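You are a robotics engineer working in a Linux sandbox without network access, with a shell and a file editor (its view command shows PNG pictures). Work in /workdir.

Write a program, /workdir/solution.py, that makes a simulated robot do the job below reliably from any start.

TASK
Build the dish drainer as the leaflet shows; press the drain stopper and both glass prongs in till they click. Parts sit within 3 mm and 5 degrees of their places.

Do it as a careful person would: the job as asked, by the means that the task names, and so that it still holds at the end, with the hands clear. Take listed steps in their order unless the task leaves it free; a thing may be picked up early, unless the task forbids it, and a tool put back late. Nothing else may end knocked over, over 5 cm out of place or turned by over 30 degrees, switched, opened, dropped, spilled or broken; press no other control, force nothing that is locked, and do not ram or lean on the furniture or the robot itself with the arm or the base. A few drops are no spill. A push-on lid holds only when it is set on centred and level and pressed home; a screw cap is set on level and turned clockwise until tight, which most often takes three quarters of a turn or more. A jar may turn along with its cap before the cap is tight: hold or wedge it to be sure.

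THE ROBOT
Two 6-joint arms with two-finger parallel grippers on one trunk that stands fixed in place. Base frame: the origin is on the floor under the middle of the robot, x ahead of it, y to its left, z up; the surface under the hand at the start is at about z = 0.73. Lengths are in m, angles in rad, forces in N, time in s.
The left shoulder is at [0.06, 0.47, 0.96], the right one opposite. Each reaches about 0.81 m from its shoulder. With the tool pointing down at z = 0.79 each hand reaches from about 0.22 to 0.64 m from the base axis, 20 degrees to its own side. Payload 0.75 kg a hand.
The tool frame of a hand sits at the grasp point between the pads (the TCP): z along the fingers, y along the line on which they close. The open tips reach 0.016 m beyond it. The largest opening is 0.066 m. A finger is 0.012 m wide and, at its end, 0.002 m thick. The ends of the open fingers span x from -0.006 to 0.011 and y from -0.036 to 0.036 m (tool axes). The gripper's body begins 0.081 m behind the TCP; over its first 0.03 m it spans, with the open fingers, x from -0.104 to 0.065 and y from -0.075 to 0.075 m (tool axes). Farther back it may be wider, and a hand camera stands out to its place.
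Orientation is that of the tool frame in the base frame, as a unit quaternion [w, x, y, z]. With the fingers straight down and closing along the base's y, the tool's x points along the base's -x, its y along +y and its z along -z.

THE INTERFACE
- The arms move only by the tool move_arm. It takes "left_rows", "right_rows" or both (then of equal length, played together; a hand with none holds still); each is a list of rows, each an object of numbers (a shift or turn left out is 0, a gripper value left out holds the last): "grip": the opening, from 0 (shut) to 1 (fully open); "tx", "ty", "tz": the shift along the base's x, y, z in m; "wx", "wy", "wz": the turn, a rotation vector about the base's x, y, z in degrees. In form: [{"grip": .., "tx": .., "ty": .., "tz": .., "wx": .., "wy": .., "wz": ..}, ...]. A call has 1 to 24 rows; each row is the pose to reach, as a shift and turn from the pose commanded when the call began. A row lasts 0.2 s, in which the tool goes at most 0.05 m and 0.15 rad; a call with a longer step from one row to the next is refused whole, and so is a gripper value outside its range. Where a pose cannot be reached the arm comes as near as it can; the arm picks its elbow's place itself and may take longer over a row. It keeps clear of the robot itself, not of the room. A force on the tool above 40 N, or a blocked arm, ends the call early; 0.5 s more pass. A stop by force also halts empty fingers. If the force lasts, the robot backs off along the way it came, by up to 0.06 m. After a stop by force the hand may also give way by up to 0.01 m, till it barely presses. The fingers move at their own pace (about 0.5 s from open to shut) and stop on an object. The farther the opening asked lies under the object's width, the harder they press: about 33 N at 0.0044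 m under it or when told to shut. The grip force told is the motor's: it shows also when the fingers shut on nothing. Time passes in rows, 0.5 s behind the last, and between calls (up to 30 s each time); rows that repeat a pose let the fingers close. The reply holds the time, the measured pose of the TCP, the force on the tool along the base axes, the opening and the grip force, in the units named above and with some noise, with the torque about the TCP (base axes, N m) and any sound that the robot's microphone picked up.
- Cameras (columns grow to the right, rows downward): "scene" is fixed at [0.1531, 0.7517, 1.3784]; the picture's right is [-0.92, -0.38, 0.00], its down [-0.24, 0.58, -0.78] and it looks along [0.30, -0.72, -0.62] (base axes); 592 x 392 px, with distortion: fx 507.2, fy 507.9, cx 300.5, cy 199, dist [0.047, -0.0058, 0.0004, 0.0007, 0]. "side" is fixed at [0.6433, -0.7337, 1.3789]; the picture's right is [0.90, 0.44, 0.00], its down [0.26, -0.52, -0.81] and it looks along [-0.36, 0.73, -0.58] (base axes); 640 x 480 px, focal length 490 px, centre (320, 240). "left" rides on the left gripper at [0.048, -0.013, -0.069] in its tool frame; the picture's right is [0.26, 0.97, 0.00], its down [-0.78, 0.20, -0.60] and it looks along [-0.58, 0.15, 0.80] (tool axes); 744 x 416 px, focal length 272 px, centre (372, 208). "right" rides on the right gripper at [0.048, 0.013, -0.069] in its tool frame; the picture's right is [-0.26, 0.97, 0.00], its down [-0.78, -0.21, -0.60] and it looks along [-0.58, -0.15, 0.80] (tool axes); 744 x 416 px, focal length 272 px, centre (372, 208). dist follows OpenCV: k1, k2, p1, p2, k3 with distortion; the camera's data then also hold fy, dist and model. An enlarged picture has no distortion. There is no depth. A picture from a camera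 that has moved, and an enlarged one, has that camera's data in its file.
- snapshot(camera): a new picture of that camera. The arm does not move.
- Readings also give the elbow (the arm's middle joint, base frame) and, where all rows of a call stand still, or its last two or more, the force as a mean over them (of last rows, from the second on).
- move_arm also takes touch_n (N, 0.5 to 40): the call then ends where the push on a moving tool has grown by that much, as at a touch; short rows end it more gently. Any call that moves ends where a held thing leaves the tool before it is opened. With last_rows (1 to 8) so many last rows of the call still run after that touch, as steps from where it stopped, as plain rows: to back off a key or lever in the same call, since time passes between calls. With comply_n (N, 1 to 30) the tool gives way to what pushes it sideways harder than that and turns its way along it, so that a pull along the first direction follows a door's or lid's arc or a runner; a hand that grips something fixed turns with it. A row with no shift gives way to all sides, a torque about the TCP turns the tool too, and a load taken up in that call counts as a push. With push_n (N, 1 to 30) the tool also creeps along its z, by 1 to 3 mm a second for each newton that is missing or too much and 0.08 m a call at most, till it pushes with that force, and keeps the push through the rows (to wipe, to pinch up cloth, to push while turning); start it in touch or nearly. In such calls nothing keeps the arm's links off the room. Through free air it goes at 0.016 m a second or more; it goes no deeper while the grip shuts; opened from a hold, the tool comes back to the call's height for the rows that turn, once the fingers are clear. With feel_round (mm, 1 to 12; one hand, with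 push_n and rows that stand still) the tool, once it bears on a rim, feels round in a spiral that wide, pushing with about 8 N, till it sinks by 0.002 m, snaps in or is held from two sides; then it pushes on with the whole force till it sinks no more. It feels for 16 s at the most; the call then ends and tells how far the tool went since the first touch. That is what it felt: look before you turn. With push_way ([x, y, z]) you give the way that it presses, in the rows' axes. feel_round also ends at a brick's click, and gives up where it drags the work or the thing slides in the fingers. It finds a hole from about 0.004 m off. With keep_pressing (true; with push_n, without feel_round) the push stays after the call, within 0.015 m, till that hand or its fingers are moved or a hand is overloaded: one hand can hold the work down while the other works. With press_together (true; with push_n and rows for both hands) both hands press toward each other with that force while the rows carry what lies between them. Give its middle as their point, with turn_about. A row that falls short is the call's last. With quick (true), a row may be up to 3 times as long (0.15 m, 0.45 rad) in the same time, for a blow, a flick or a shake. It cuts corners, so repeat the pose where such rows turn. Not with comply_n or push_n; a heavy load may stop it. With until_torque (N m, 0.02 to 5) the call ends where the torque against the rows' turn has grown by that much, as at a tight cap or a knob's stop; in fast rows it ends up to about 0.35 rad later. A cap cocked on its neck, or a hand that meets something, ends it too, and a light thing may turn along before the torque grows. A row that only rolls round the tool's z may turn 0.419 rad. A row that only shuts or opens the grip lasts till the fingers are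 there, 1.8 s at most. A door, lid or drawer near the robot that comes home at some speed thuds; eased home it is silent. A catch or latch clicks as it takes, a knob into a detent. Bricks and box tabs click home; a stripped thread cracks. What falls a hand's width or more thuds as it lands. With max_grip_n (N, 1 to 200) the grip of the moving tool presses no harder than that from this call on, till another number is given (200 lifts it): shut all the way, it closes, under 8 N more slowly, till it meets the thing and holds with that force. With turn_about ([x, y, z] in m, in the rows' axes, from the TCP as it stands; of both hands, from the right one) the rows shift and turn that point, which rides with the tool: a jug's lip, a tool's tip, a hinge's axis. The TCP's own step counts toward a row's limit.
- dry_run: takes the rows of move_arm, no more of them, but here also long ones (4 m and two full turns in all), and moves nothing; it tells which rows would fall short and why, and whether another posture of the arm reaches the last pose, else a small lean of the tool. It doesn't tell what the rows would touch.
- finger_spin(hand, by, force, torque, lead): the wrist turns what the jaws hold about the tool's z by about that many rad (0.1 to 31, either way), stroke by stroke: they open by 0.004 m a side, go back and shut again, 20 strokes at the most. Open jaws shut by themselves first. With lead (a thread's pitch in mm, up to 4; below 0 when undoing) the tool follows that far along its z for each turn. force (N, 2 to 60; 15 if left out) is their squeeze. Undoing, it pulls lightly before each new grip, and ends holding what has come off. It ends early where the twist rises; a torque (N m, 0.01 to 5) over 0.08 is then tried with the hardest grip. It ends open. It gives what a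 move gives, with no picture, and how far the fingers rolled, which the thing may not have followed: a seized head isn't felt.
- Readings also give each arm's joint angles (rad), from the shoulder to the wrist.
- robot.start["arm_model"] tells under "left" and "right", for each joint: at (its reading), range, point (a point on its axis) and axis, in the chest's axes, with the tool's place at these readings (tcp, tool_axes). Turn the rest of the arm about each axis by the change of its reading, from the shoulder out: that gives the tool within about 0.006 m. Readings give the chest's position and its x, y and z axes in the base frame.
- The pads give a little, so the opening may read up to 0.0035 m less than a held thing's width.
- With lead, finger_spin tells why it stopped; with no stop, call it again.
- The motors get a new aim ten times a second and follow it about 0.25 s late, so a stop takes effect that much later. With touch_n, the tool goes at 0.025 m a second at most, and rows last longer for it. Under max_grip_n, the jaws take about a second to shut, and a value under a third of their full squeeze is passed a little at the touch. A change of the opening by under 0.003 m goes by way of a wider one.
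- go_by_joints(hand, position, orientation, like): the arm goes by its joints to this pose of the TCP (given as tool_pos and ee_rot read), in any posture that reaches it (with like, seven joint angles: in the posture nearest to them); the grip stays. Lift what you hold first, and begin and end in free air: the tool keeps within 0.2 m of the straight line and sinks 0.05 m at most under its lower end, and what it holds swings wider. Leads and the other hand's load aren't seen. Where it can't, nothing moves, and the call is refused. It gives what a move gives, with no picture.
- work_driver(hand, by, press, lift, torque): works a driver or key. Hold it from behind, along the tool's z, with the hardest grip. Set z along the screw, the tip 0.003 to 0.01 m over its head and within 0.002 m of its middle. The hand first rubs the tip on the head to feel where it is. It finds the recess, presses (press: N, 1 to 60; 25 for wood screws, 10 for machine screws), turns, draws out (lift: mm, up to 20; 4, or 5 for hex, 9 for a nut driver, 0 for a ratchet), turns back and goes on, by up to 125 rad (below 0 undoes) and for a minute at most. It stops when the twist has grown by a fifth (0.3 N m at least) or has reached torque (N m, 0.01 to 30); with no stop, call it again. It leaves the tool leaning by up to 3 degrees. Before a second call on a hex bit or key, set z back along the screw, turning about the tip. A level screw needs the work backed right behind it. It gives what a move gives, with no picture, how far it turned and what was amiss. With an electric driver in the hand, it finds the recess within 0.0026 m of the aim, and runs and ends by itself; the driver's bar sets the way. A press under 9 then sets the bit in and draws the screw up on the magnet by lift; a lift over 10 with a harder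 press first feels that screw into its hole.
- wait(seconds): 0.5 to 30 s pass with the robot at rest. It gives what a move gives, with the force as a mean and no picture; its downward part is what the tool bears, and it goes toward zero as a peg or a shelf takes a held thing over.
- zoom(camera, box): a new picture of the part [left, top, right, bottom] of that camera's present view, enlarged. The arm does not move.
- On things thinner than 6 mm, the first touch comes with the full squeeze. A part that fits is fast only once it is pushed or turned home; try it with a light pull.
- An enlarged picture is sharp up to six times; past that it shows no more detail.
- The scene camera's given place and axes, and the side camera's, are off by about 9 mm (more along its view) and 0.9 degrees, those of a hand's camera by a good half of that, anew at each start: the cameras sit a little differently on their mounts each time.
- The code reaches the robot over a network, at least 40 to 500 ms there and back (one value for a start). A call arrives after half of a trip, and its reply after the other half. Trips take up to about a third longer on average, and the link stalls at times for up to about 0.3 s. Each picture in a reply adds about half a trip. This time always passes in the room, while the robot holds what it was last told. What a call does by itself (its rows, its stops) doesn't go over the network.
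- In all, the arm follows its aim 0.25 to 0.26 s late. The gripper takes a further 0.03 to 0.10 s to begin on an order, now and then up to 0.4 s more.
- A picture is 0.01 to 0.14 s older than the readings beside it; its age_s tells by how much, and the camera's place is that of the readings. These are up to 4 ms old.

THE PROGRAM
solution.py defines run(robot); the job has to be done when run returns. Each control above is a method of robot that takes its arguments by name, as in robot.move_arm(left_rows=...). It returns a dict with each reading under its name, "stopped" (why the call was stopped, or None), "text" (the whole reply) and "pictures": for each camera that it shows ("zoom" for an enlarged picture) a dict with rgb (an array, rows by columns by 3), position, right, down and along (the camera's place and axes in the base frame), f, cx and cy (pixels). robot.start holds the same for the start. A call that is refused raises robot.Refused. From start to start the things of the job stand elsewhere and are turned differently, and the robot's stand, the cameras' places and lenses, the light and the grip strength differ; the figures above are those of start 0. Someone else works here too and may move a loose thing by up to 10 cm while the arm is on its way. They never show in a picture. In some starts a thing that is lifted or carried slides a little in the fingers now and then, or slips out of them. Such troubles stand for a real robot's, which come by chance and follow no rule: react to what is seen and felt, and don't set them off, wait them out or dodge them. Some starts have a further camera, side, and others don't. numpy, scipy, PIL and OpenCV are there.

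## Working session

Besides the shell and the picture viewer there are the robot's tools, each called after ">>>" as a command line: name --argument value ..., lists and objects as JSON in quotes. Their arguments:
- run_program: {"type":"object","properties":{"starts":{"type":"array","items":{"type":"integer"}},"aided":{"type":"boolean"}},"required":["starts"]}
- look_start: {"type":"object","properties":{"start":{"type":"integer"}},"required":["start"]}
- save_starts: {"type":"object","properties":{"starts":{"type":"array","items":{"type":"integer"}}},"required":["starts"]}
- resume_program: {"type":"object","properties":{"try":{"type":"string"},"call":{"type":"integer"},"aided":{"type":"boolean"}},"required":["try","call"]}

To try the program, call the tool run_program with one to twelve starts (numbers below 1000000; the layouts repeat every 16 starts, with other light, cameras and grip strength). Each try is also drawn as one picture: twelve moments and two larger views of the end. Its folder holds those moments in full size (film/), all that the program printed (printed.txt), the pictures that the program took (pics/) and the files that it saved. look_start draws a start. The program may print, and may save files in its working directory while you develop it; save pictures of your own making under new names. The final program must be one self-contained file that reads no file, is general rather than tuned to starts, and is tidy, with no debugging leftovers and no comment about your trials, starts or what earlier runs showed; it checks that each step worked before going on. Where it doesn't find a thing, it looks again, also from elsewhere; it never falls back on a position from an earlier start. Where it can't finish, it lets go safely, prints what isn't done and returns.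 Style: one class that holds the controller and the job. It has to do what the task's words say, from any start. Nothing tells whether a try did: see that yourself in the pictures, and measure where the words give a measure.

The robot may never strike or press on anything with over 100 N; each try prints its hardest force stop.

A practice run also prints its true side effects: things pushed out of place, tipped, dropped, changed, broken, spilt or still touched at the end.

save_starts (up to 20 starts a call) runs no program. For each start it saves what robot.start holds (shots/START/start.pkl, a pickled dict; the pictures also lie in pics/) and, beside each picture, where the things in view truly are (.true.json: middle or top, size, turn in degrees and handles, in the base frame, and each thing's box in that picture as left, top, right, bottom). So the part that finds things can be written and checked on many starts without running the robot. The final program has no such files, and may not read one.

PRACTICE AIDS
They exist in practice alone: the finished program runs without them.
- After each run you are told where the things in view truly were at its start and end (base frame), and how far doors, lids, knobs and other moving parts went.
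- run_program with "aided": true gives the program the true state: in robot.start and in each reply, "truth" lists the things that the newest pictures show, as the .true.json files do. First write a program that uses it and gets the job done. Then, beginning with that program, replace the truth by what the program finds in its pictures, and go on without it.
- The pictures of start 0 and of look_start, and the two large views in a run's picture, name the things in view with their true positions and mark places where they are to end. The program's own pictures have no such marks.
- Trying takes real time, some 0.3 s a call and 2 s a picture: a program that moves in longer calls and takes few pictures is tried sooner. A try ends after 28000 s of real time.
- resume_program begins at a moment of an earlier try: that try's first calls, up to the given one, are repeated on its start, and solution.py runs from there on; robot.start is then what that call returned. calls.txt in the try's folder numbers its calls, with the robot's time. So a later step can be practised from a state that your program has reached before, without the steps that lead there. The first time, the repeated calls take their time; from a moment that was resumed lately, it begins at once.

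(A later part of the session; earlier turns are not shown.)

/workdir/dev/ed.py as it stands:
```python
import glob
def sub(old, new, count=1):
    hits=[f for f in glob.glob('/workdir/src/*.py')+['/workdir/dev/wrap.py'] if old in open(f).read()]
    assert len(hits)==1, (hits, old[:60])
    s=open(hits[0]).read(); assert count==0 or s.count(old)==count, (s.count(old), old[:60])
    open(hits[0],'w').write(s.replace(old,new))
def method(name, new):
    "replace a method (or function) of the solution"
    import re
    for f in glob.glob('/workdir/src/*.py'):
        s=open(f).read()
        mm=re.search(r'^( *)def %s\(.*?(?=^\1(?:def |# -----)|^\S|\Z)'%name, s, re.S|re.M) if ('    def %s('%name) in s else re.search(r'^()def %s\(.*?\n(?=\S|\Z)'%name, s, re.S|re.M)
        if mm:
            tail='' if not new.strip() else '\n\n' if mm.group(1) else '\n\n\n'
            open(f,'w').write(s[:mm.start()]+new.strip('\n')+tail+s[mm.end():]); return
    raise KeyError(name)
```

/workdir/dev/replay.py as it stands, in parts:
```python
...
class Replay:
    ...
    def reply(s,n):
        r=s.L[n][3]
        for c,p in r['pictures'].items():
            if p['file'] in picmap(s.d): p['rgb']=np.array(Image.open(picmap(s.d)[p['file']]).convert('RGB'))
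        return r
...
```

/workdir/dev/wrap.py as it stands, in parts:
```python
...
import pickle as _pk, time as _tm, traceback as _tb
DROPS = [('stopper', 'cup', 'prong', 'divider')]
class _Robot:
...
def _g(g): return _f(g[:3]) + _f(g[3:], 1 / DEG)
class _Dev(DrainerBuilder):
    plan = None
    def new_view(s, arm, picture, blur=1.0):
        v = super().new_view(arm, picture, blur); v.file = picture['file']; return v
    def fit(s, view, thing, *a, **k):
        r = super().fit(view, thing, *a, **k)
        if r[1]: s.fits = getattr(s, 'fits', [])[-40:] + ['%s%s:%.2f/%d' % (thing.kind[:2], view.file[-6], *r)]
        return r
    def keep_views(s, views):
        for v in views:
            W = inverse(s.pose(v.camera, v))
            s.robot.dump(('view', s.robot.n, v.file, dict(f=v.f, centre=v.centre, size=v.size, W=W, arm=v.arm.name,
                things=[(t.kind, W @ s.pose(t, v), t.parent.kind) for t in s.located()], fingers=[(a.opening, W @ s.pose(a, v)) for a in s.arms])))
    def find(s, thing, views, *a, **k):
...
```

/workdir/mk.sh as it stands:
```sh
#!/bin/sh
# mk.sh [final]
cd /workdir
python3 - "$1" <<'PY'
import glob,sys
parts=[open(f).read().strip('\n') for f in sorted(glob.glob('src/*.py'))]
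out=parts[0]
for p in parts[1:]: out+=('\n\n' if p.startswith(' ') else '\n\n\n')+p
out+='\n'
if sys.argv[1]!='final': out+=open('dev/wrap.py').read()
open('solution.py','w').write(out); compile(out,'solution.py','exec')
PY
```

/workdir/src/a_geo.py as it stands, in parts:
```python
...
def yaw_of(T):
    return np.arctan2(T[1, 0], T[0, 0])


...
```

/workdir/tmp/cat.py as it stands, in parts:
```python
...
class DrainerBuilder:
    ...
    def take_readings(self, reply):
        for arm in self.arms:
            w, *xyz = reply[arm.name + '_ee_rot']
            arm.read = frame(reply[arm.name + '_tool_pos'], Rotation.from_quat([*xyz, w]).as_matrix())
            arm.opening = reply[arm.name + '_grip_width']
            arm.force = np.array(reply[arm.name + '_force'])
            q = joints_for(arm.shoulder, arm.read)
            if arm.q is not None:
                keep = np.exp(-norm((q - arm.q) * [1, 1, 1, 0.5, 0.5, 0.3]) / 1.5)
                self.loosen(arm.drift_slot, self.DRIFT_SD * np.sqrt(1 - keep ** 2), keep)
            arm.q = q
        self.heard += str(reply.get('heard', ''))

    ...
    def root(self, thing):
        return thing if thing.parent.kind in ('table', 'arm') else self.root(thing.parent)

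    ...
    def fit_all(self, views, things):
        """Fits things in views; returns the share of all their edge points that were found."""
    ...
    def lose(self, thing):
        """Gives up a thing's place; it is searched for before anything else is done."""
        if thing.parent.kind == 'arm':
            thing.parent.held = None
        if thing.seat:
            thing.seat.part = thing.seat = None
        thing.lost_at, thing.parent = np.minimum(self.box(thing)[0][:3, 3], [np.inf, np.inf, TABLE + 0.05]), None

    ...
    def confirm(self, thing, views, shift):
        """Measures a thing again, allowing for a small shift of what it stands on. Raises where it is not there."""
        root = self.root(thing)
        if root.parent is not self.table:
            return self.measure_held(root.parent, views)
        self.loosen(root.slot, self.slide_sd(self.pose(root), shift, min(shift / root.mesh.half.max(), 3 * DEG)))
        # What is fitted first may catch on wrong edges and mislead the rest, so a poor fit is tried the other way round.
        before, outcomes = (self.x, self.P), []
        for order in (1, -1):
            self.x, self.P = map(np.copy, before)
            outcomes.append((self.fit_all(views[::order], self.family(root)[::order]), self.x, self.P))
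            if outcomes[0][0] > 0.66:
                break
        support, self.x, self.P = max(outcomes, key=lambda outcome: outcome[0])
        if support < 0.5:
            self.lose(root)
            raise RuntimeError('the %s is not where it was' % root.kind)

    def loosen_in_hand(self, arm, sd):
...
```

View /workdir/tmp/a.png

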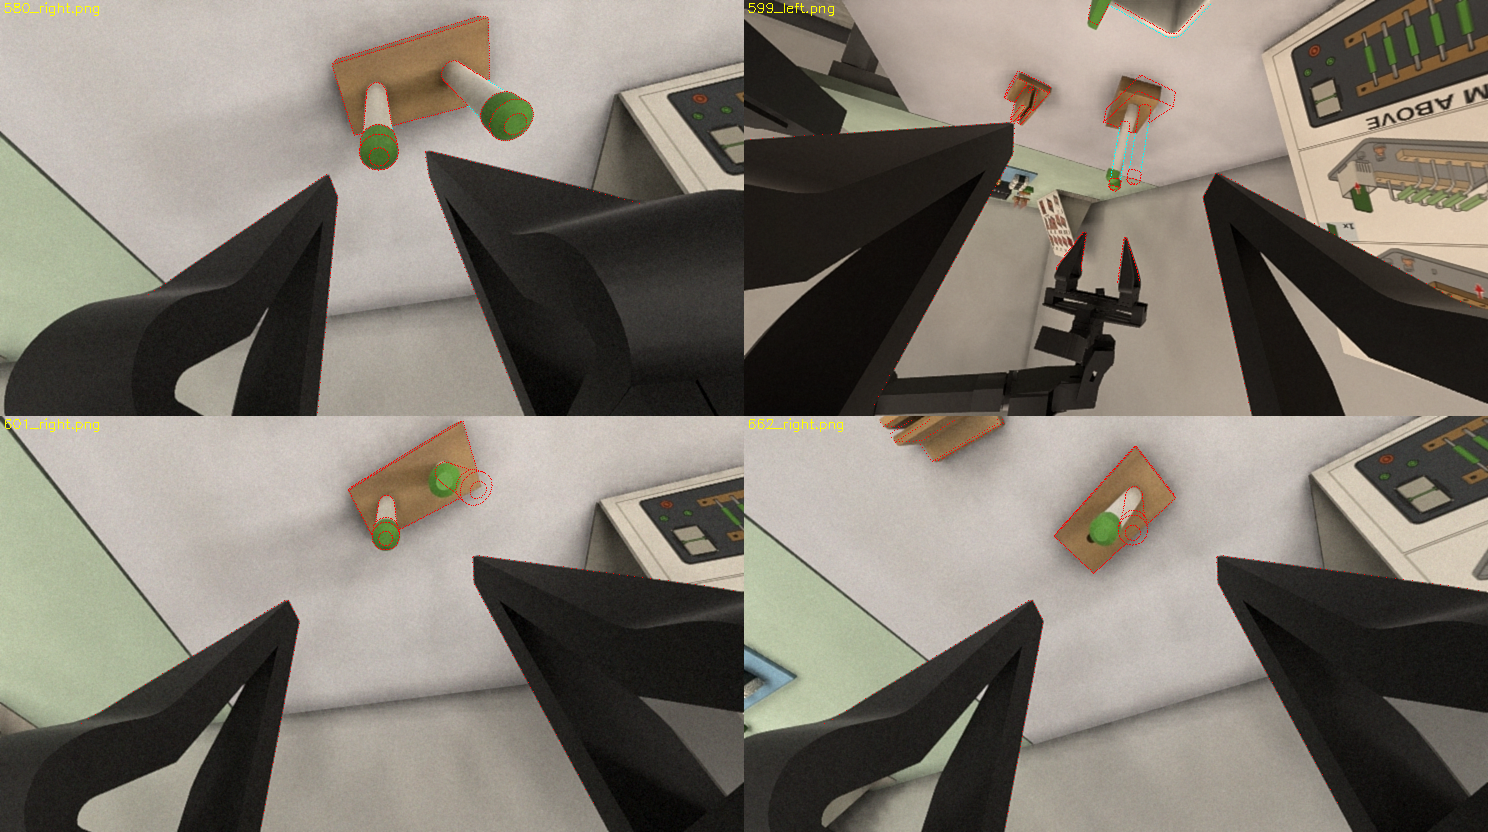

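```bash
cd /workdir/dev; cat > e3.py <<'E'
from ed import *
sub('''        if support < 0.5:
            self.lose(root)
            raise RuntimeError('the %s is not where it was' % root.kind)
''','''        strayed = thing is not root and self.fit_all(views, [thing]) < 0.3 and self.fit_all(views, [root]) > 0.5
        if strayed or support < 0.5:
            missing = thing if strayed else root
            self.lose(missing)
            raise RuntimeError('the %s is not where it was' % missing.kind)
''')
sub("DROPS = [('stopper', 'cup', 'prong', 'divider')]","DROPS = [()]")
sub('''            arm.force = np.array(reply[arm.name + '_force'])
''','')
sub('''    plan = None
''','''    plan = None
    def take_readings(s, reply):
        super().take_readings(reply)
        for arm in s.arms: arm.force = np.array(reply[arm.name + '_force'])
''',0) if False else None
s=open('/workdir/dev/wrap.py').read()
s=s.replace('''class _Dev(DrainerBuilder):
    plan = None
''','''def yaw_of(T): return np.arctan2(T[1, 0], T[0, 0])
class _Dev(DrainerBuilder):
    plan = None
    def take_readings(s, reply):
        super().take_readings(reply)
        for arm in s.arms: arm.force = np.array(reply[arm.name + '_force'])
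''')
open('/workdir/dev/wrap.py','w').write(s)
method('yaw_of','')
E
python3 e3.py; cd ..; ./mk.sh final; python3 dev/chk.py; sed -n 1,150p src/a_geo.py
```

```text
lines 1958 long [681, 779, 983, 985, 1242, 1252, 1255, 1358, 1444, 1454, 1539, 1554, 1688]
"""Builds the dish drainer: stopper, two rails, five hoops, cup, divider, two prongs.

Every part has a small mesh model. The models' edges are fitted to the pictures of the hand
cameras, and one Kalman filter tracks the parts together with the errors of the arms and the
camera mounts. One hand carries a part while the other looks on from the side. The base is slid
over the table where a seat lies out of reach.
"""
from contextlib import suppress
from itertools import product
from types import SimpleNamespace as Record

import cv2
import numpy as np
from scipy.optimize import linear_sum_assignment
from scipy.spatial.distance import cdist
from scipy.spatial.transform import Rotation

MM = 1e-3
DEG = np.pi / 180
TABLE = 0.73


# ---------------------------------------------------------------- rigid motions

def rot(vector):
    return cv2.Rodrigues(np.array(vector, float))[0]


def rotvec(R):
    return Rotation.from_matrix(R).as_rotvec()


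def frame(p=(0, 0, 0), R=None):
    T = np.eye(4)
    T[:3, 3] = p
    if R is not None:
        T[:3, :3] = R
    return T


def flat(x=0.0, y=0.0, z=0.0, yaw=0.0):
    return frame((x, y, z), rot((0, 0, yaw)))


def inverse(T):
    return frame(-T[:3, :3].T @ T[:3, 3], T[:3, :3].T)


def carry(T, points):
    """Points (n, 3) under one pose or under a stack of poses."""
    return np.asarray(points) @ np.swapaxes(T[..., :3, :3], -1, -2) + T[..., None, :3, 3]


def raised(T, height):
    T = T.copy()
    T[..., 2, 3] += height
    return T


def gap(A, B):
    """Shift and turn, in base axes, that take pose A to pose B."""
    return np.r_[B[:3, 3] - A[:3, 3], rotvec(B[:3, :3] @ A[:3, :3].T)]


def apart(poses, T):
    """How unlike T each of a stack of poses is, as a length."""
    return np.linalg.norm((poses - T) * [0.07, 0.07, 0.07, 1], axis=(-2, -1))


def moved(T, step):
    return frame(T[:3, 3] + step[:3], rot(step[3:]) @ T[:3, :3])


def adjoint(T):
    """Takes a small motion in T's axes to the same motion about the base origin."""
    R = T[:3, :3]
    return np.block([[R, np.cross(T[:3, 3], R.T).T], [np.zeros((3, 3)), R]])


def norm(v):
    return np.linalg.norm(v, axis=-1)


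def attitude(heading, tilt, lean=0.0):
    """Tool axes, from degrees: fingers down, tilted toward the heading, leant to the side."""
    return (rot((0, 0, heading * DEG)) @ rot((lean * DEG, 0, 0)) @ rot((0, -tilt * DEG, 0))
            @ np.diag([-1.0, 1, -1]))


# ---------------------------------------------------------------- the arm

UPPER_ARM = np.array([0.0595, 0, 0.3])
FOREARM = 0.3
HAND = 0.1998
OPENING = 0.066
PAD = np.array([3, 0, 9]) * MM
REACH = 0.592
# How far each joint trails its command through friction, and how far it yields to a torque of 1 N m.
FRICTION_LAG = np.array([1.8, 20, 5, 2, 3, 2.5]) * 1e-3
SOFTNESS = 1 / np.array([45, 130, 130, 45, 37, 10])
TABLE_BOX = flat(0.6, 0, TABLE - 0.5), np.array([2, 2, 0.5])
TRUNK_BOX = flat(0, 0, 0.6), np.array([0.18, 0.7, 0.225])


def forward(shoulder, q):
    """Tool pose, joint axes and joint places; every roll counts about its link's +z."""
    links = ((0, 0, 0), UPPER_ARM, (0, 0, FOREARM), (0, 0, 0), (0, 0, 0), (0, 0, HAND))
    R, p, axes, places = np.eye(3), shoulder, [], []
    for angle, axis, link in zip(q, np.eye(3)[[2, 1, 1, 2, 1, 2]], links):
        axes.append(R @ axis)
        places.append(p)
        R = R @ rot(axis * angle)
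        p = p + R @ link
    return frame(p, R), np.array(axes), np.array(places)


def wrist_of(T):
    return T[..., :3, 3] - HAND * T[..., :3, 2]


def drawn_in(shoulder, T, span):
    """A tool pose shifted level toward the shoulder till the wrist is within a span of it."""
    w = wrist_of(T) - shoulder
    radius = np.sqrt(max(span ** 2 - w[2] ** 2, 0.01))
    return frame(w * [1, 1, 0] * min(radius / norm(w[:2]) - 1, 0)) @ T


def joints_for(shoulder, T):
    """Elbow-up joint angles for one tool pose or a stack of them."""
    w = wrist_of(T) - shoulder
    upper, crook = norm(UPPER_ARM), np.arctan2(UPPER_ARM[0], UPPER_ARM[2])
    bend = np.arccos(np.clip((norm(w) ** 2 - upper ** 2 - FOREARM ** 2) / (2 * upper * FOREARM), -1, 1))
    waist = np.arctan2(w[..., 1], w[..., 0])
    lift = (np.arctan2(norm(w[..., :2]), w[..., 2])
            - np.arctan2(FOREARM * np.sin(bend), upper + FOREARM * np.cos(bend)))
    forearm = Rotation.from_euler('ZY', np.c_[waist.ravel(), (lift + bend).ravel()])
    R = forearm.inv().as_matrix().reshape(waist.shape + (3, 3)) @ T[..., :3, :3]
    return np.stack([waist, lift - crook, bend + crook, np.arctan2(R[..., 1, 2], R[..., 0, 2]),
                     np.arccos(np.clip(R[..., 2, 2], -1, 1)), np.arctan2(R[..., 2, 1], -R[..., 2, 0])], -1)


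def jacobian(shoulder, q, point):
    _, axes, places = forward(shoulder, q)
    return np.c_[np.cross(axes, point - places), axes].T


def strain(shoulder, T):
    """A cost for tool poses that passes 1 near the ends of the arm's reach and of its joints' ranges."""
    q = np.abs(joints_for(shoulder, T))
    span = norm(wrist_of(T) - shoulder)
```

```bash
cd /workdir; ./mk.sh; cp solution.py tmp/sol_025.py; python3 -c "import solution"
```

```text
(no output)
```

>>> run_program --starts '[32,33,34,35,36,37,38,39,40,41]' --aided true

```text
start 32: the program ran to its end; ended at 733 s after 576 calls; force stops 0; side effects: none; picture: runs/025_start32/film.png
truly, at the start (base frame, m): drainer base middle [0.494, -0.008, 0.742], turned -89.0 degrees; drainer rail middle [0.273, 0.077, 0.741], turned -92.0 degrees; drainer rail middle [0.328, -0.156, 0.741], turned -76.0 degrees; plate hoop middle [0.434, 0.403, 0.789], turned -82.0 degrees; plate hoop middle [0.439, 0.365, 0.789], turned -82.0 degrees; plate hoop middle [0.444, 0.327, 0.789], turned -82.0 degrees; plate hoop middle [0.449, 0.29, 0.789], turned -82.0 degrees; plate hoop middle [0.454, 0.252, 0.789], turned -82.0 degrees; cutlery cup middle [0.439, -0.251, 0.775], turned -87.0 degrees; cup divider middle [0.412, -0.374, 0.792], turned -81.0 degrees; glass prong middle [0.618, -0.279, 0.793], turned 99.0 degrees; glass prong middle [0.626, -0.331, 0.793], turned 99.0 degrees; drain stopper middle [0.308, -0.292, 0.743], turned -37.0 degrees; hoop holder middle [0.444, 0.327, 0.752], turned -82.0 degrees; divider rack middle [0.412, -0.374, 0.75], turned -81.0 degrees
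truly, at the end (base frame, m): drainer base middle [0.398, 0.023, 0.742], turned -89.0 degrees; drainer rail middle [0.342, 0.068, 0.749], turned -89.0 degrees; drainer rail middle [0.452, 0.071, 0.749], turned -89.0 degrees; plate hoop middle [0.397, 0.134, 0.789], turned -89.0 degrees; plate hoop middle [0.397, 0.102, 0.789], turned -89.0 degrees; plate hoop middle [0.397, 0.069, 0.789], turned -89.0 degrees; plate hoop middle [0.398, 0.038, 0.789], turned -88.0 degrees; plate hoop middle [0.398, 0.006, 0.789], turned -89.0 degrees; cutlery cup middle [0.443, -0.089, 0.783], turned -89.0 degrees; cup divider middle [0.443, -0.089, 0.794], turned -89.0 degrees; glass prong middle [0.366, -0.112, 0.797], turned 151.0 degrees; glass prong middle [0.366, -0.062, 0.797], turned 150.0 degrees; drain stopper middle [0.326, -0.088, 0.754], turned -72.0 degrees; divider rack middle [0.411, -0.374, 0.75], turned -81.0 degrees; hoop holder middle [0.444, 0.328, 0.752], turned -82.0 degrees; prong holder middle [0.623, -0.305, 0.74], turned -81.0 degrees

start 33: the program ran to its end; ended at 1033 s after 628 calls; force stops 0; side effects: none; picture: runs/025_start33/film.png
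truly, at the start (base frame, m): drainer base middle [0.544, 0.038, 0.742], turned -87.0 degrees; drainer rail middle [0.353, 0.18, 0.741], turned -98.0 degrees; drainer rail middle [0.368, -0.046, 0.741], turned -107.0 degrees; plate hoop middle [0.604, 0.45, 0.789], turned -84.0 degrees; plate hoop middle [0.608, 0.412, 0.789], turned -84.0 degrees; plate hoop middle [0.612, 0.375, 0.789], turned -84.0 degrees; plate hoop middle [0.615, 0.337, 0.789], turned -84.0 degrees; plate hoop middle [0.619, 0.299, 0.789], turned -84.0 degrees; cutlery cup middle [0.502, -0.193, 0.775], turned 3.0 degrees; cup divider middle [0.418, -0.216, 0.792], turned -75.0 degrees; glass prong middle [0.619, -0.218, 0.793], turned 89.0 degrees; glass prong middle [0.618, -0.27, 0.793], turned 89.0 degrees; drain stopper middle [0.357, -0.304, 0.743], turned -127.0 degrees; hoop holder middle [0.612, 0.375, 0.752], turned -84.0 degrees; divider rack middle [0.418, -0.216, 0.75], turned -75.0 degrees; leaflet middle [0.772, 0.018, 0.863], turned -90.0 degrees
truly, at the end (base frame, m): drainer base middle [0.451, 0.06, 0.742], turned -86.0 degrees; drainer rail middle [0.393, 0.102, 0.749], turned -86.0 degrees; drainer rail middle [0.503, 0.111, 0.749], turned -86.0 degrees; plate hoop middle [0.444, 0.171, 0.789], turned -86.0 degrees; plate hoop middle [0.445, 0.139, 0.789], turned -86.0 degrees; plate hoop middle [0.447, 0.107, 0.789], turned -86.0 degrees; plate hoop middle [0.451, 0.074, 0.789], turned -85.0 degrees; plate hoop middle [0.452, 0.043, 0.789], turned -86.0 degrees; cutlery cup middle [0.502, -0.05, 0.783], turned -86.0 degrees; cup divider middle [0.502, -0.05, 0.794], turned 94.0 degrees; glass prong middle [0.427, -0.076, 0.797], turned 94.0 degrees; glass prong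 middle [0.423, -0.026, 0.797], turned 124.0 degrees; drain stopper middle [0.385, -0.054, 0.754], turned 20.0 degrees; divider rack middle [0.416, -0.217, 0.75], turned -75.0 degrees; hoop holder middle [0.612, 0.374, 0.752], turned -84.0 degrees; prong holder middle [0.618, -0.244, 0.74], turned -91.0 degrees

start 34: the program ran to its end; ended at 1232 s after 697 calls; force stops 2, the hardest at 40 N; side effects: none; picture: runs/025_start34/film.png
truly, at the start (base frame, m): drainer base middle [0.539, -0.027, 0.742], turned -91.0 degrees; drainer rail middle [0.377, 0.106, 0.741], turned -102.0 degrees; drainer rail middle [0.399, -0.14, 0.741], turned -88.0 degrees; plate hoop middle [0.502, 0.349, 0.789], turned -63.0 degrees; plate hoop middle [0.519, 0.315, 0.789], turned -63.0 degrees; plate hoop middle [0.537, 0.281, 0.789], turned -63.0 degrees; plate hoop middle [0.554, 0.248, 0.789], turned -63.0 degrees; plate hoop middle [0.571, 0.214, 0.789], turned -63.0 degrees; cutlery cup middle [0.405, -0.325, 0.775], turned 10.0 degrees; cup divider middle [0.506, -0.375, 0.792], turned -97.0 degrees; glass prong middle [0.579, -0.29, 0.793], turned 112.0 degrees; glass prong middle [0.598, -0.339, 0.793], turned 112.0 degrees; drain stopper middle [0.448, -0.231, 0.743], turned -65.0 degrees; divider rack middle [0.506, -0.375, 0.75], turned -97.0 degrees; prong holder middle [0.588, -0.315, 0.74], turned -68.0 degrees; hoop holder middle [0.537, 0.281, 0.752], turned -63.0 degrees
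truly, at the end (base frame, m): drainer base middle [0.429, -0.035, 0.742], turned -89.0 degrees; drainer rail middle [0.374, 0.01, 0.749], turned -89.0 degrees; drainer rail middle [0.484, 0.013, 0.749], turned -89.0 degrees; plate hoop middle [0.429, -0.02, 0.789], turned -89.0 degrees; plate hoop middle [0.428, 0.076, 0.789], turned -89.0 degrees; plate hoop middle [0.428, 0.044, 0.789], turned -89.0 degrees; plate hoop middle [0.429, 0.012, 0.789], turned -88.0 degrees; plate hoop middle [0.43, -0.052, 0.789], turned 91.0 degrees; cutlery cup middle [0.474, -0.147, 0.783], turned -89.0 degrees; cup divider middle [0.475, -0.148, 0.794], turned -89.0 degrees; glass prong middle [0.398, -0.17, 0.797], turned 121.0 degrees; glass prong middle [0.397, -0.12, 0.797], turned 151.0 degrees; drain stopper middle [0.357, -0.146, 0.754], turned -60.0 degrees; divider rack middle [0.503, -0.376, 0.75], turned -97.0 degrees; prong holder middle [0.587, -0.315, 0.74], turned -69.0 degrees; hoop holder middle [0.537, 0.281, 0.752], turned -63.0 degrees
Setback: the rail is not where it was
Setback: stopped in row 3 (right hand): the force on the tool passed its limit at 40 N (the readings are from after the stop); the commanded pose is now the measured one

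start 35: the program ran to its end; ended at 658 s after 543 calls; force stops 0; side effects: none; picture: runs/025_start35/film.png
truly, at the start (base frame, m): drainer base middle [0.546, 0.113, 0.742], turned -90.0 degrees; drainer rail middle [0.342, 0.202, 0.741], turned -79.0 degrees; drainer rail middle [0.384, -0.064, 0.741], turned -91.0 degrees; plate hoop middle [0.504, 0.502, 0.789], turned -80.0 degrees; plate hoop middle [0.51, 0.465, 0.789], turned -80.0 degrees; plate hoop middle [0.517, 0.427, 0.789], turned -80.0 degrees; plate hoop middle [0.524, 0.39, 0.789], turned -80.0 degrees; plate hoop middle [0.531, 0.353, 0.789], turned -80.0 degrees; cutlery cup middle [0.476, -0.143, 0.775], turned -93.0 degrees; cup divider middle [0.606, -0.297, 0.792], turned -65.0 degrees; glass prong middle [0.582, -0.097, 0.793], turned 86.0 degrees; glass prong middle [0.579, -0.149, 0.793], turned 86.0 degrees; drain stopper middle [0.356, 0.068, 0.743], turned -63.0 degrees; hoop holder middle [0.517, 0.427, 0.752], turned -80.0 degrees; prong holder middle [0.581, -0.123, 0.74], turned -94.0 degrees
truly, at the end (base frame, m): drainer base middle [0.451, 0.112, 0.742], turned -89.0 degrees; drainer rail middle [0.396, 0.158, 0.749], turned -89.0 degrees; drainer rail middle [0.506, 0.161, 0.749], turned -89.0 degrees; plate hoop middle [0.45, 0.223, 0.789], turned -89.0 degrees; plate hoop middle [0.451, 0.191, 0.789], turned -89.0 degrees; plate hoop middle [0.451, 0.16, 0.789], turned -89.0 degrees; plate hoop middle [0.452, 0.127, 0.789], turned -89.0 degrees; plate hoop middle [0.451, 0.096, 0.789], turned -88.0 degrees; cutlery cup middle [0.496, 0.0, 0.783], turned -89.0 degrees; cup divider middle [0.496, 0.001, 0.794], turned 91.0 degrees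; glass prong middle [0.418, 0.028, 0.797], turned 120.0 degrees; glass prong middle [0.419, -0.022, 0.797], turned 120.0 degrees; drain stopper middle [0.379, 0.003, 0.754], turned -57.0 degrees; hoop holder middle [0.513, 0.429, 0.752], turned -80.0 degrees; divider rack middle [0.605, -0.297, 0.75], turned -65.0 degrees

start 36: the program ran to its end; ended at 860 s after 664 calls; force stops 0; side effects: none; picture: runs/025_start36/film.png
truly, at the start (base frame, m): drainer base middle [0.536, 0.055, 0.742], turned -85.0 degrees; drainer rail middle [0.37, 0.335, 0.741], turned -70.0 degrees; drainer rail middle [0.359, -0.008, 0.741], turned -80.0 degrees; plate hoop middle [0.568, 0.433, 0.789], turned -86.0 degrees; plate hoop middle [0.57, 0.395, 0.789], turned -86.0 degrees; plate hoop middle [0.572, 0.357, 0.789], turned -86.0 degrees; plate hoop middle [0.575, 0.319, 0.789], turned -86.0 degrees; plate hoop middle [0.577, 0.281, 0.789], turned -86.0 degrees; cutlery cup middle [0.482, -0.206, 0.775], turned -108.0 degrees; cup divider middle [0.369, -0.18, 0.792], turned -80.0 degrees; glass prong middle [0.599, -0.208, 0.793], turned 87.0 degrees; glass prong middle [0.596, -0.26, 0.793], turned 87.0 degrees; drain stopper middle [0.705, -0.34, 0.743], turned -32.0 degrees; divider rack middle [0.369, -0.18, 0.75], turned -80.0 degrees; hoop holder middle [0.572, 0.357, 0.752], turned -86.0 degrees; prong holder middle [0.597, -0.234, 0.74], turned -93.0 degrees
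truly, at the end (base frame, m): drainer base middle [0.439, 0.068, 0.742], turned -83.0 degrees; drainer rail middle [0.487, 0.122, 0.749], turned 97.0 degrees; drainer rail middle [0.378, 0.107, 0.749], turned -83.0 degrees; plate hoop middle [0.425, 0.178, 0.789], turned -82.0 degrees; plate hoop middle [0.432, 0.114, 0.789], turned -83.0 degrees; plate hoop middle [0.429, 0.146, 0.789], turned -82.0 degrees; plate hoop middle [0.437, 0.083, 0.789], turned -83.0 degrees; plate hoop middle [0.44, 0.051, 0.789], turned -82.0 degrees; cutlery cup middle [0.496, -0.038, 0.783], turned -83.0 degrees; cup divider middle [0.496, -0.039, 0.794], turned 97.0 degrees; glass prong middle [0.416, -0.02, 0.797], turned 98.0 degrees; glass prong middle [0.422, -0.069, 0.797], turned 97.0 degrees; drain stopper middle [0.379, -0.05, 0.754], turned -15.0 degrees; hoop holder middle [0.57, 0.357, 0.752], turned -87.0 degrees; divider rack middle [0.369, -0.18, 0.75], turned -80.0 degrees; prong holder middle [0.598, -0.234, 0.74], turned -93.0 degrees
Setback: the fingers missed the stopper
Setback: the rail slipped out of the fingers

start 37: the program ran to its end; ended at 830 s after 570 calls; force stops 0; side effects: none; picture: runs/025_start37/film.png
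truly, at the start (base frame, m): drainer base middle [0.458, -0.071, 0.742], turned -88.0 degrees; drainer rail middle [0.271, 0.098, 0.741], turned 116.0 degrees; drainer rail middle [0.27, -0.167, 0.741], turned -109.0 degrees; plate hoop middle [0.495, 0.345, 0.789], turned -71.0 degrees; plate hoop middle [0.507, 0.309, 0.789], turned -71.0 degrees; plate hoop middle [0.52, 0.273, 0.789], turned -71.0 degrees; plate hoop middle [0.532, 0.237, 0.789], turned -71.0 degrees; plate hoop middle [0.545, 0.201, 0.789], turned -71.0 degrees; cutlery cup middle [0.294, -0.419, 0.775], turned -78.0 degrees; cup divider middle [0.284, -0.318, 0.792], turned -96.0 degrees; glass prong middle [0.549, -0.338, 0.793], turned 61.0 degrees; glass prong middle [0.524, -0.383, 0.793], turned 61.0 degrees; drain stopper middle [0.412, -0.439, 0.743], turned -85.0 degrees; prong holder middle [0.537, -0.361, 0.74], turned -119.0 degrees; divider rack middle [0.284, -0.318, 0.75], turned -96.0 degrees; hoop holder middle [0.52, 0.273, 0.752], turned -71.0 degrees
truly, at the end (base frame, m): drainer base middle [0.354, 0.026, 0.742], turned -90.0 degrees; drainer rail middle [0.409, 0.074, 0.749], turned 90.0 degrees; drainer rail middle [0.299, 0.072, 0.749], turned -89.0 degrees; plate hoop middle [0.354, 0.137, 0.789], turned -89.0 degrees; plate hoop middle [0.354, 0.105, 0.789], turned -89.0 degrees; plate hoop middle [0.353, 0.073, 0.789], turned -89.0 degrees; plate hoop middle [0.354, 0.041, 0.789], turned -89.0 degrees; plate hoop middle [0.355, 0.009, 0.789], turned -89.0 degrees; cutlery cup middle [0.398, -0.086, 0.783], turned -90.0 degrees; cup divider middle [0.399, -0.086, 0.794], turned -90.0 degrees; glass prong middle [0.321, -0.108, 0.797], turned 119.0 degrees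; glass prong middle [0.321, -0.058, 0.797], turned 120.0 degrees; drain stopper middle [0.281, -0.083, 0.754], turned -31.0 degrees; divider rack middle [0.283, -0.318, 0.75], turned -96.0 degrees; hoop holder middle [0.516, 0.274, 0.752], turned -71.0 degrees; prong holder middle [0.536, -0.361, 0.74], turned -120.0 degrees

start 38: the program ran to its end; ended at 2610 s after 1587 calls; force stops 5, the hardest at 49 N; side effects: none; picture: runs/025_start38/film.png
truly, at the start (base frame, m): drainer base middle [0.42, -0.047, 0.742], turned -89.0 degrees; drainer rail middle [0.269, 0.088, 0.741], turned 89.0 degrees; drainer rail middle [0.263, -0.155, 0.741], turned -84.0 degrees; plate hoop middle [0.481, 0.342, 0.789], turned -107.0 degrees; plate hoop middle [0.47, 0.306, 0.789], turned -107.0 degrees; plate hoop middle [0.459, 0.269, 0.789], turned -107.0 degrees; plate hoop middle [0.449, 0.233, 0.789], turned -107.0 degrees; plate hoop middle [0.438, 0.196, 0.789], turned -107.0 degrees; cutlery cup middle [0.307, -0.379, 0.775], turned 8.0 degrees; cup divider middle [0.435, -0.37, 0.792], turned -85.0 degrees; glass prong middle [0.522, -0.333, 0.793], turned 87.0 degrees; glass prong middle [0.519, -0.385, 0.793], turned 87.0 degrees; drain stopper middle [0.235, -0.287, 0.743], turned -136.0 degrees; hoop holder middle [0.459, 0.269, 0.752], turned -107.0 degrees; divider rack middle [0.435, -0.37, 0.75], turned -85.0 degrees; prong holder middle [0.52, -0.359, 0.74], turned -93.0 degrees
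truly, at the end (base frame, m): drainer base middle [0.345, -0.057, 0.742], turned -89.0 degrees; drainer rail middle [0.289, -0.011, 0.749], turned 91.0 degrees; drainer rail middle [0.399, -0.009, 0.749], turned 91.0 degrees; plate hoop middle [0.343, 0.057, 0.789], turned -89.0 degrees; plate hoop middle [0.346, -0.071, 0.789], turned 91.0 degrees; plate hoop middle [0.344, -0.007, 0.789], turned -89.0 degrees; plate hoop middle [0.343, 0.021, 0.789], turned -89.0 degrees; plate hoop middle [0.345, -0.039, 0.789], turned -89.0 degrees; cutlery cup middle [0.394, -0.251, 0.769], turned 91.0 degrees; cup divider middle [0.394, -0.265, 0.765], turned 91.0 degrees; glass prong middle [0.313, -0.142, 0.797], turned 119.0 degrees; glass prong middle [0.313, -0.192, 0.797], turned 151.0 degrees; drain stopper middle [0.273, -0.167, 0.754], turned -90.0 degrees; divider rack middle [0.435, -0.37, 0.75], turned -85.0 degrees; prong holder middle [0.52, -0.359, 0.74], turned -93.0 degrees; hoop holder middle [0.457, 0.27, 0.752], turned -106.0 degrees
Setback: the stopper is not where it was
Setback: the stopper is out of its seat
Setback: stopped in row 2 (right hand): the force on the tool passed its limit at 49 N (the readings are from after the stop); the commanded pose is now the measured one
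Setback: stopped in row 2 (right hand): the force on the tool passed its limit at 45 N (the readings are from after the stop); the commanded pose is now the measured one
Setback: stopped in row 2 (right hand): the force on the tool passed its limit at 46 N (the readings are from after the stop); the commanded pose is now the measured one
Setback: stopped in row 2 (right hand): the force on the tool passed its limit at 48 N (the readings are from after the stop); the commanded pose is now the measured one
Setback: stopped in row 2 (right hand): the force on the tool passed its limit at 45 N (the readings are from after the stop); the commanded pose is now the measured one
Setback: the stopper slipped out of the fingers
Setback: the base is not where it was
Setback: the divider is out of its seat
Not fitted: divider

start 39: the program ran to its end; ended at 899 s after 604 calls; force stops 0; side effects: none; picture: runs/025_start39/film.png
truly, at the start (base frame, m): drainer base middle [0.471, -0.08, 0.742], turned -93.0 degrees; drainer rail middle [0.364, 0.214, 0.741], turned 108.0 degrees; drainer rail middle [0.287, 0.059, 0.741], turned -89.0 degrees; plate hoop middle [0.538, 0.351, 0.789], turned -98.0 degrees; plate hoop middle [0.533, 0.313, 0.789], turned -98.0 degrees; plate hoop middle [0.527, 0.275, 0.789], turned -98.0 degrees; plate hoop middle [0.522, 0.238, 0.789], turned -98.0 degrees; plate hoop middle [0.517, 0.2, 0.789], turned -98.0 degrees; cutlery cup middle [0.299, -0.235, 0.775], turned -175.0 degrees; cup divider middle [0.479, -0.449, 0.792], turned -65.0 degrees; glass prong middle [0.566, -0.293, 0.793], turned 95.0 degrees; glass prong middle [0.571, -0.345, 0.793], turned 95.0 degrees; drain stopper middle [0.32, -0.125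, 0.743], turned -153.0 degrees; hoop holder middle [0.527, 0.275, 0.752], turned -98.0 degrees; prong holder middle [0.568, -0.319, 0.74], turned -85.0 degrees; leaflet middle [0.727, -0.117, 0.863], turned -91.0 degrees
truly, at the end (base frame, m): drainer base middle [0.379, 0.005, 0.742], turned -90.0 degrees; drainer rail middle [0.324, 0.052, 0.749], turned 90.0 degrees; drainer rail middle [0.434, 0.052, 0.749], turned -90.0 degrees; plate hoop middle [0.379, 0.052, 0.789], turned -90.0 degrees; plate hoop middle [0.379, 0.116, 0.789], turned -90.0 degrees; plate hoop middle [0.379, 0.084, 0.789], turned -90.0 degrees; plate hoop middle [0.378, 0.02, 0.789], turned -90.0 degrees; plate hoop middle [0.379, -0.013, 0.789], turned -89.0 degrees; cutlery cup middle [0.423, -0.108, 0.783], turned 90.0 degrees; cup divider middle [0.422, -0.108, 0.794], turned 90.0 degrees; glass prong middle [0.345, -0.129, 0.797], turned 150.0 degrees; glass prong middle [0.345, -0.079, 0.797], turned 150.0 degrees; drain stopper middle [0.305, -0.104, 0.754], turned -153.0 degrees; divider rack middle [0.482, -0.448, 0.75], turned -66.0 degrees; hoop holder middle [0.526, 0.277, 0.752], turned -98.0 degrees; prong holder middle [0.568, -0.319, 0.74], turned -85.0 degrees
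Setback: the rail is not where it was
Setback: the rail slipped out of the fingers

start 40: the program ran to its end; ended at 655 s after 535 calls; force stops 0; side effects: none; picture: runs/025_start40/film.png
truly, at the start (base frame, m): drainer base middle [0.468, -0.022, 0.742], turned -89.0 degrees; drainer rail middle [0.299, 0.111, 0.741], turned -80.0 degrees; drainer rail middle [0.328, -0.118, 0.741], turned -90.0 degrees; plate hoop middle [0.499, 0.406, 0.789], turned -96.0 degrees; plate hoop middle [0.495, 0.369, 0.789], turned -96.0 degrees; plate hoop middle [0.491, 0.331, 0.789], turned -96.0 degrees; plate hoop middle [0.487, 0.293, 0.789], turned -96.0 degrees; plate hoop middle [0.484, 0.255, 0.789], turned -96.0 degrees; cutlery cup middle [0.338, -0.343, 0.775], turned -115.0 degrees; cup divider middle [0.435, -0.386, 0.792], turned -97.0 degrees; glass prong middle [0.568, -0.276, 0.793], turned 91.0 degrees; glass prong middle [0.568, -0.328, 0.793], turned 91.0 degrees; drain stopper middle [0.283, -0.251, 0.743], turned -162.0 degrees; hoop holder middle [0.491, 0.331, 0.752], turned -96.0 degrees; divider rack middle [0.435, -0.386, 0.75], turned -97.0 degrees; prong holder middle [0.568, -0.302, 0.74], turned -89.0 degrees
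truly, at the end (base frame, m): drainer base middle [0.384, 0.031, 0.742], turned -89.0 degrees; drainer rail middle [0.328, 0.077, 0.749], turned -89.0 degrees; drainer rail middle [0.438, 0.08, 0.749], turned -89.0 degrees; plate hoop middle [0.383, 0.142, 0.789], turned -88.0 degrees; plate hoop middle [0.383, 0.11, 0.789], turned -88.0 degrees; plate hoop middle [0.384, 0.078, 0.789], turned -88.0 degrees; plate hoop middle [0.383, 0.046, 0.789], turned -88.0 degrees; plate hoop middle [0.384, 0.014, 0.789], turned -88.0 degrees; cutlery cup middle [0.43, -0.08, 0.783], turned -89.0 degrees; cup divider middle [0.431, -0.081, 0.794], turned -89.0 degrees; glass prong middle [0.353, -0.103, 0.797], turned 121.0 degrees; glass prong middle [0.352, -0.053, 0.797], turned 151.0 degrees; drain stopper middle [0.313, -0.079, 0.754], turned 177.0 degrees; divider rack middle [0.438, -0.386, 0.75], turned -97.0 degrees; hoop holder middle [0.491, 0.331, 0.752], turned -95.0 degrees; prong holder middle [0.571, -0.303, 0.74], turned -91.0 degrees

start 41: the program ran to its end; ended at 701 s after 553 calls; force stops 0; side effects: none; picture: runs/025_start41/film.png
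truly, at the start (base frame, m): drainer base middle [0.488, -0.054, 0.742], turned -88.0 degrees; drainer rail middle [0.302, 0.19, 0.741], turned 75.0 degrees; drainer rail middle [0.313, -0.098, 0.741], turned 112.0 degrees; plate hoop middle [0.439, 0.314, 0.789], turned -93.0 degrees; plate hoop middle [0.437, 0.276, 0.789], turned -93.0 degrees; plate hoop middle [0.435, 0.238, 0.789], turned -93.0 degrees; plate hoop middle [0.433, 0.2, 0.789], turned -93.0 degrees; plate hoop middle [0.431, 0.162, 0.789], turned -93.0 degrees; cutlery cup middle [0.45, -0.299, 0.775], turned -168.0 degrees; cup divider middle [0.519, -0.448, 0.792], turned -73.0 degrees; glass prong middle [0.548, -0.263, 0.793], turned 90.0 degrees; glass prong middle [0.548, -0.315, 0.793], turned 90.0 degrees; drain stopper middle [0.383, -0.346, 0.743], turned -88.0 degrees; hoop holder middle [0.435, 0.238, 0.752], turned -93.0 degrees; leaflet middle [0.719, -0.086, 0.863], turned -90.0 degrees
truly, at the end (base frame, m): drainer base middle [0.386, -0.039, 0.742], turned -90.0 degrees; drainer rail middle [0.441, 0.008, 0.749], turned -90.0 degrees; drainer rail middle [0.331, 0.007, 0.749], turned 90.0 degrees; plate hoop middle [0.387, 0.072, 0.789], turned -90.0 degrees; plate hoop middle [0.386, 0.04, 0.789], turned -90.0 degrees; plate hoop middle [0.386, -0.024, 0.789], turned 90.0 degrees; plate hoop middle [0.386, 0.008, 0.789], turned -90.0 degrees; plate hoop middle [0.387, -0.056, 0.789], turned -89.0 degrees; cutlery cup middle [0.43, -0.152, 0.783], turned 90.0 degrees; cup divider middle [0.43, -0.152, 0.794], turned 90.0 degrees; glass prong middle [0.352, -0.123, 0.797], turned 119.0 degrees; glass prong middle [0.352, -0.173, 0.797], turned 120.0 degrees; drain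 stopper middle [0.312, -0.148, 0.754], turned -91.0 degrees; divider rack middle [0.522, -0.447, 0.75], turned -73.0 degrees; hoop holder middle [0.435, 0.237, 0.752], turned -93.0 degrees; prong holder middle [0.547, -0.289, 0.74], turned -91.0 degrees
```

```bash
cd /workdir; grep -n "stopper\|REVIEW\|!!\|STRAIGHT\|TOPS" runs/025_start38/log.txt | cut -c1-200 | head -50
```

```text
7:12 12s find stopper True [0.234 -0.289 0.729] 24 table err [1.3 -1.4 0.5] tilt 0.0/0
9:12 12s PICK stopper R20/0 real 35
10:14 22s   confirm stopper True [-0.4 2.0 -0.1][0.0 0.0 0.6] sth:0.53/168 sth:0.53/168
11:16 24s   confirm stopper False [0.0 0.0 -729.0][0.0 0.0 0.0] sth:0.00/228 sth:0.00/228
13:19 28s FAILED the stopper is not where it was
17:26 46s find stopper True [0.229 -0.363 0.729] 24 table err [0.9 -0.6 0.5] tilt 0.0/0
18:26 46s PICK stopper R10/0 real 72
19:28 50s   confirm stopper True [-1.0 0.5 -0.0][0.0 0.0 -0.2] sth:0.59/206 sth:0.59/206
20:30 52s   confirm stopper True [0.6 0.7 0.8][-0.0 0.0 0.9] sth:0.60/230 sth:0.60/230
25:37 60s PLACE stopper right [110 -74 10]
43:58 90s   !! None snap []
47:63 94s END stopper True sto:0.76/200 sth:0.65/231 [0.4 0.2] err [0.6 -1.4 -0.3] tilt 0.7/0
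120:159 233s   !! None None [('right hand out of reach, approached as far as the arm can', "row 6 (row 6: the arm would meet the robot's body; short by 0.006 m and 0.0 rad)")]
399:502 643s   !! None snap []
430:539 685s   !! None snap []
435:544 690s REVIEW
440:551 702s END stopper True sth:0.73/132 sth:0.79/15 stf:0.72/113 [0.4 0.4] err [0.2 0.2 0.2] tilt 0.4/0
452:551 702s TOPS [-0.3 -0.7 -6.1 -0.1 0.1] [-0.1 -1.0] [0.2 0.5 0.5 0.4 0.8]
453:551 702s STRAIGHT
463:567 724s REVIEW
471:570 724s UNSEEN stopper
478:573 724s UNSEEN stopper
479:573 724s FAILED the stopper is out of its seat
486:576 724s find stopper False bah:0.72/189 bah:0.72/186 hoh:0.64/175 hoh:0.62/177 hoh:0.64/177 hoh:0.58/193 hoh:0.58/193 hoh:0.59/193 hoh:0.53/190 hoh:0.54/189 hoh:0.54/189 hoh:0.68/175
487:590 754s find stopper True [0.279 -0.127 0.753] 75 table err [-0.8 -0.5 -13.8] tilt 159.4/0
491:596 768s find stopper True [0.281 -0.130 0.741] -91 base err [0.5 1.5 0.4] tilt 0.2/0
492:596 768s PICK stopper R25/0 real 1194
493:600 781s   confirm stopper True [0.1 1.4 0.1][-0.0 0.0 0.1] bah:0.74/155 hoh:0.68/112 prh:0.86/230 prh:0.83/109 dih:0.88/51 rah:0.80/78 rah:0.85/59 sth:0.81/209 cuh:0.74/53 sth:0.84/212
494:602 783s   confirm stopper True [-0.2 0.3 -0.0][-0.0 -0.0 -0.1] bah:0.79/143 hoh:0.48/85 prh:0.88/238 prh:0.84/26 dih:0.88/22 rah:0.82/92 rah:0.79/76 sth:0.82/209 cuh:0.68/47 sth:0.82/209
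499:608 789s PLACE stopper right [110 -74 10]
500:609 794s   !! None pop []
513:621 802s   !! stopped in row 2 (right hand): the force on the tool passed its limit at 49 N (the readings are from after the stop); the commanded pose is now the measured one None []
516:622 802s PLACE stopper right [110 -74 10]
529:634 812s   !! stopped in row 2 (right hand): the force on the tool passed its limit at 45 N (the readings are from after the stop); the commanded pose is now the measured one None []
532:635 812s PLACE stopper right [110 -74 10]
544:646 820s   !! stopped in row 2 (right hand): the force on the tool passed its limit at 46 N (the readings are from after the stop); the commanded pose is now the measured one None []
547:647 820s PLACE stopper right [110 -74 10]
559:658 829s   !! stopped in row 2 (right hand): the force on the tool passed its limit at 48 N (the readings are from after the stop); the commanded pose is now the measured one None []
562:659 829s PLACE stopper right [110 -74 10]
574:670 837s   !! stopped in row 2 (right hand): the force on the tool passed its limit at 45 N (the readings are from after the stop); the commanded pose is now the measured one None []
577:671 837s PLACE stopper right [229 -361 0]
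578:673 846s   !! stopped in row 11 (right hand): the held thing left the tool; the commanded pose is now the measured one thud []
579:673 846s FAILED the stopper slipped out of the fingers
583:680 861s find stopper True [0.274 -0.168 0.759] 151 table err [-2.0 -35.6 -8.3] tilt 166.9/0
587:686 873s find stopper True [0.278 -0.164 0.740] -143 table err [0.4 -33.5 -0.4] tilt 0.6/0
588:686 873s PICK stopper R20/0 real 1393
589:689 885s   confirm stopper True [-2.2 -1.0 -0.1][0.1 -0.0 -0.4] sth:0.79/202
590:691 887s   confirm stopper True [-0.6 0.3 0.0][-0.1 0.0 0.4] sth:0.83/205
593:696 893s   !! None pop []
596:698 895s PLACE stopper right [110 -74 10]
```

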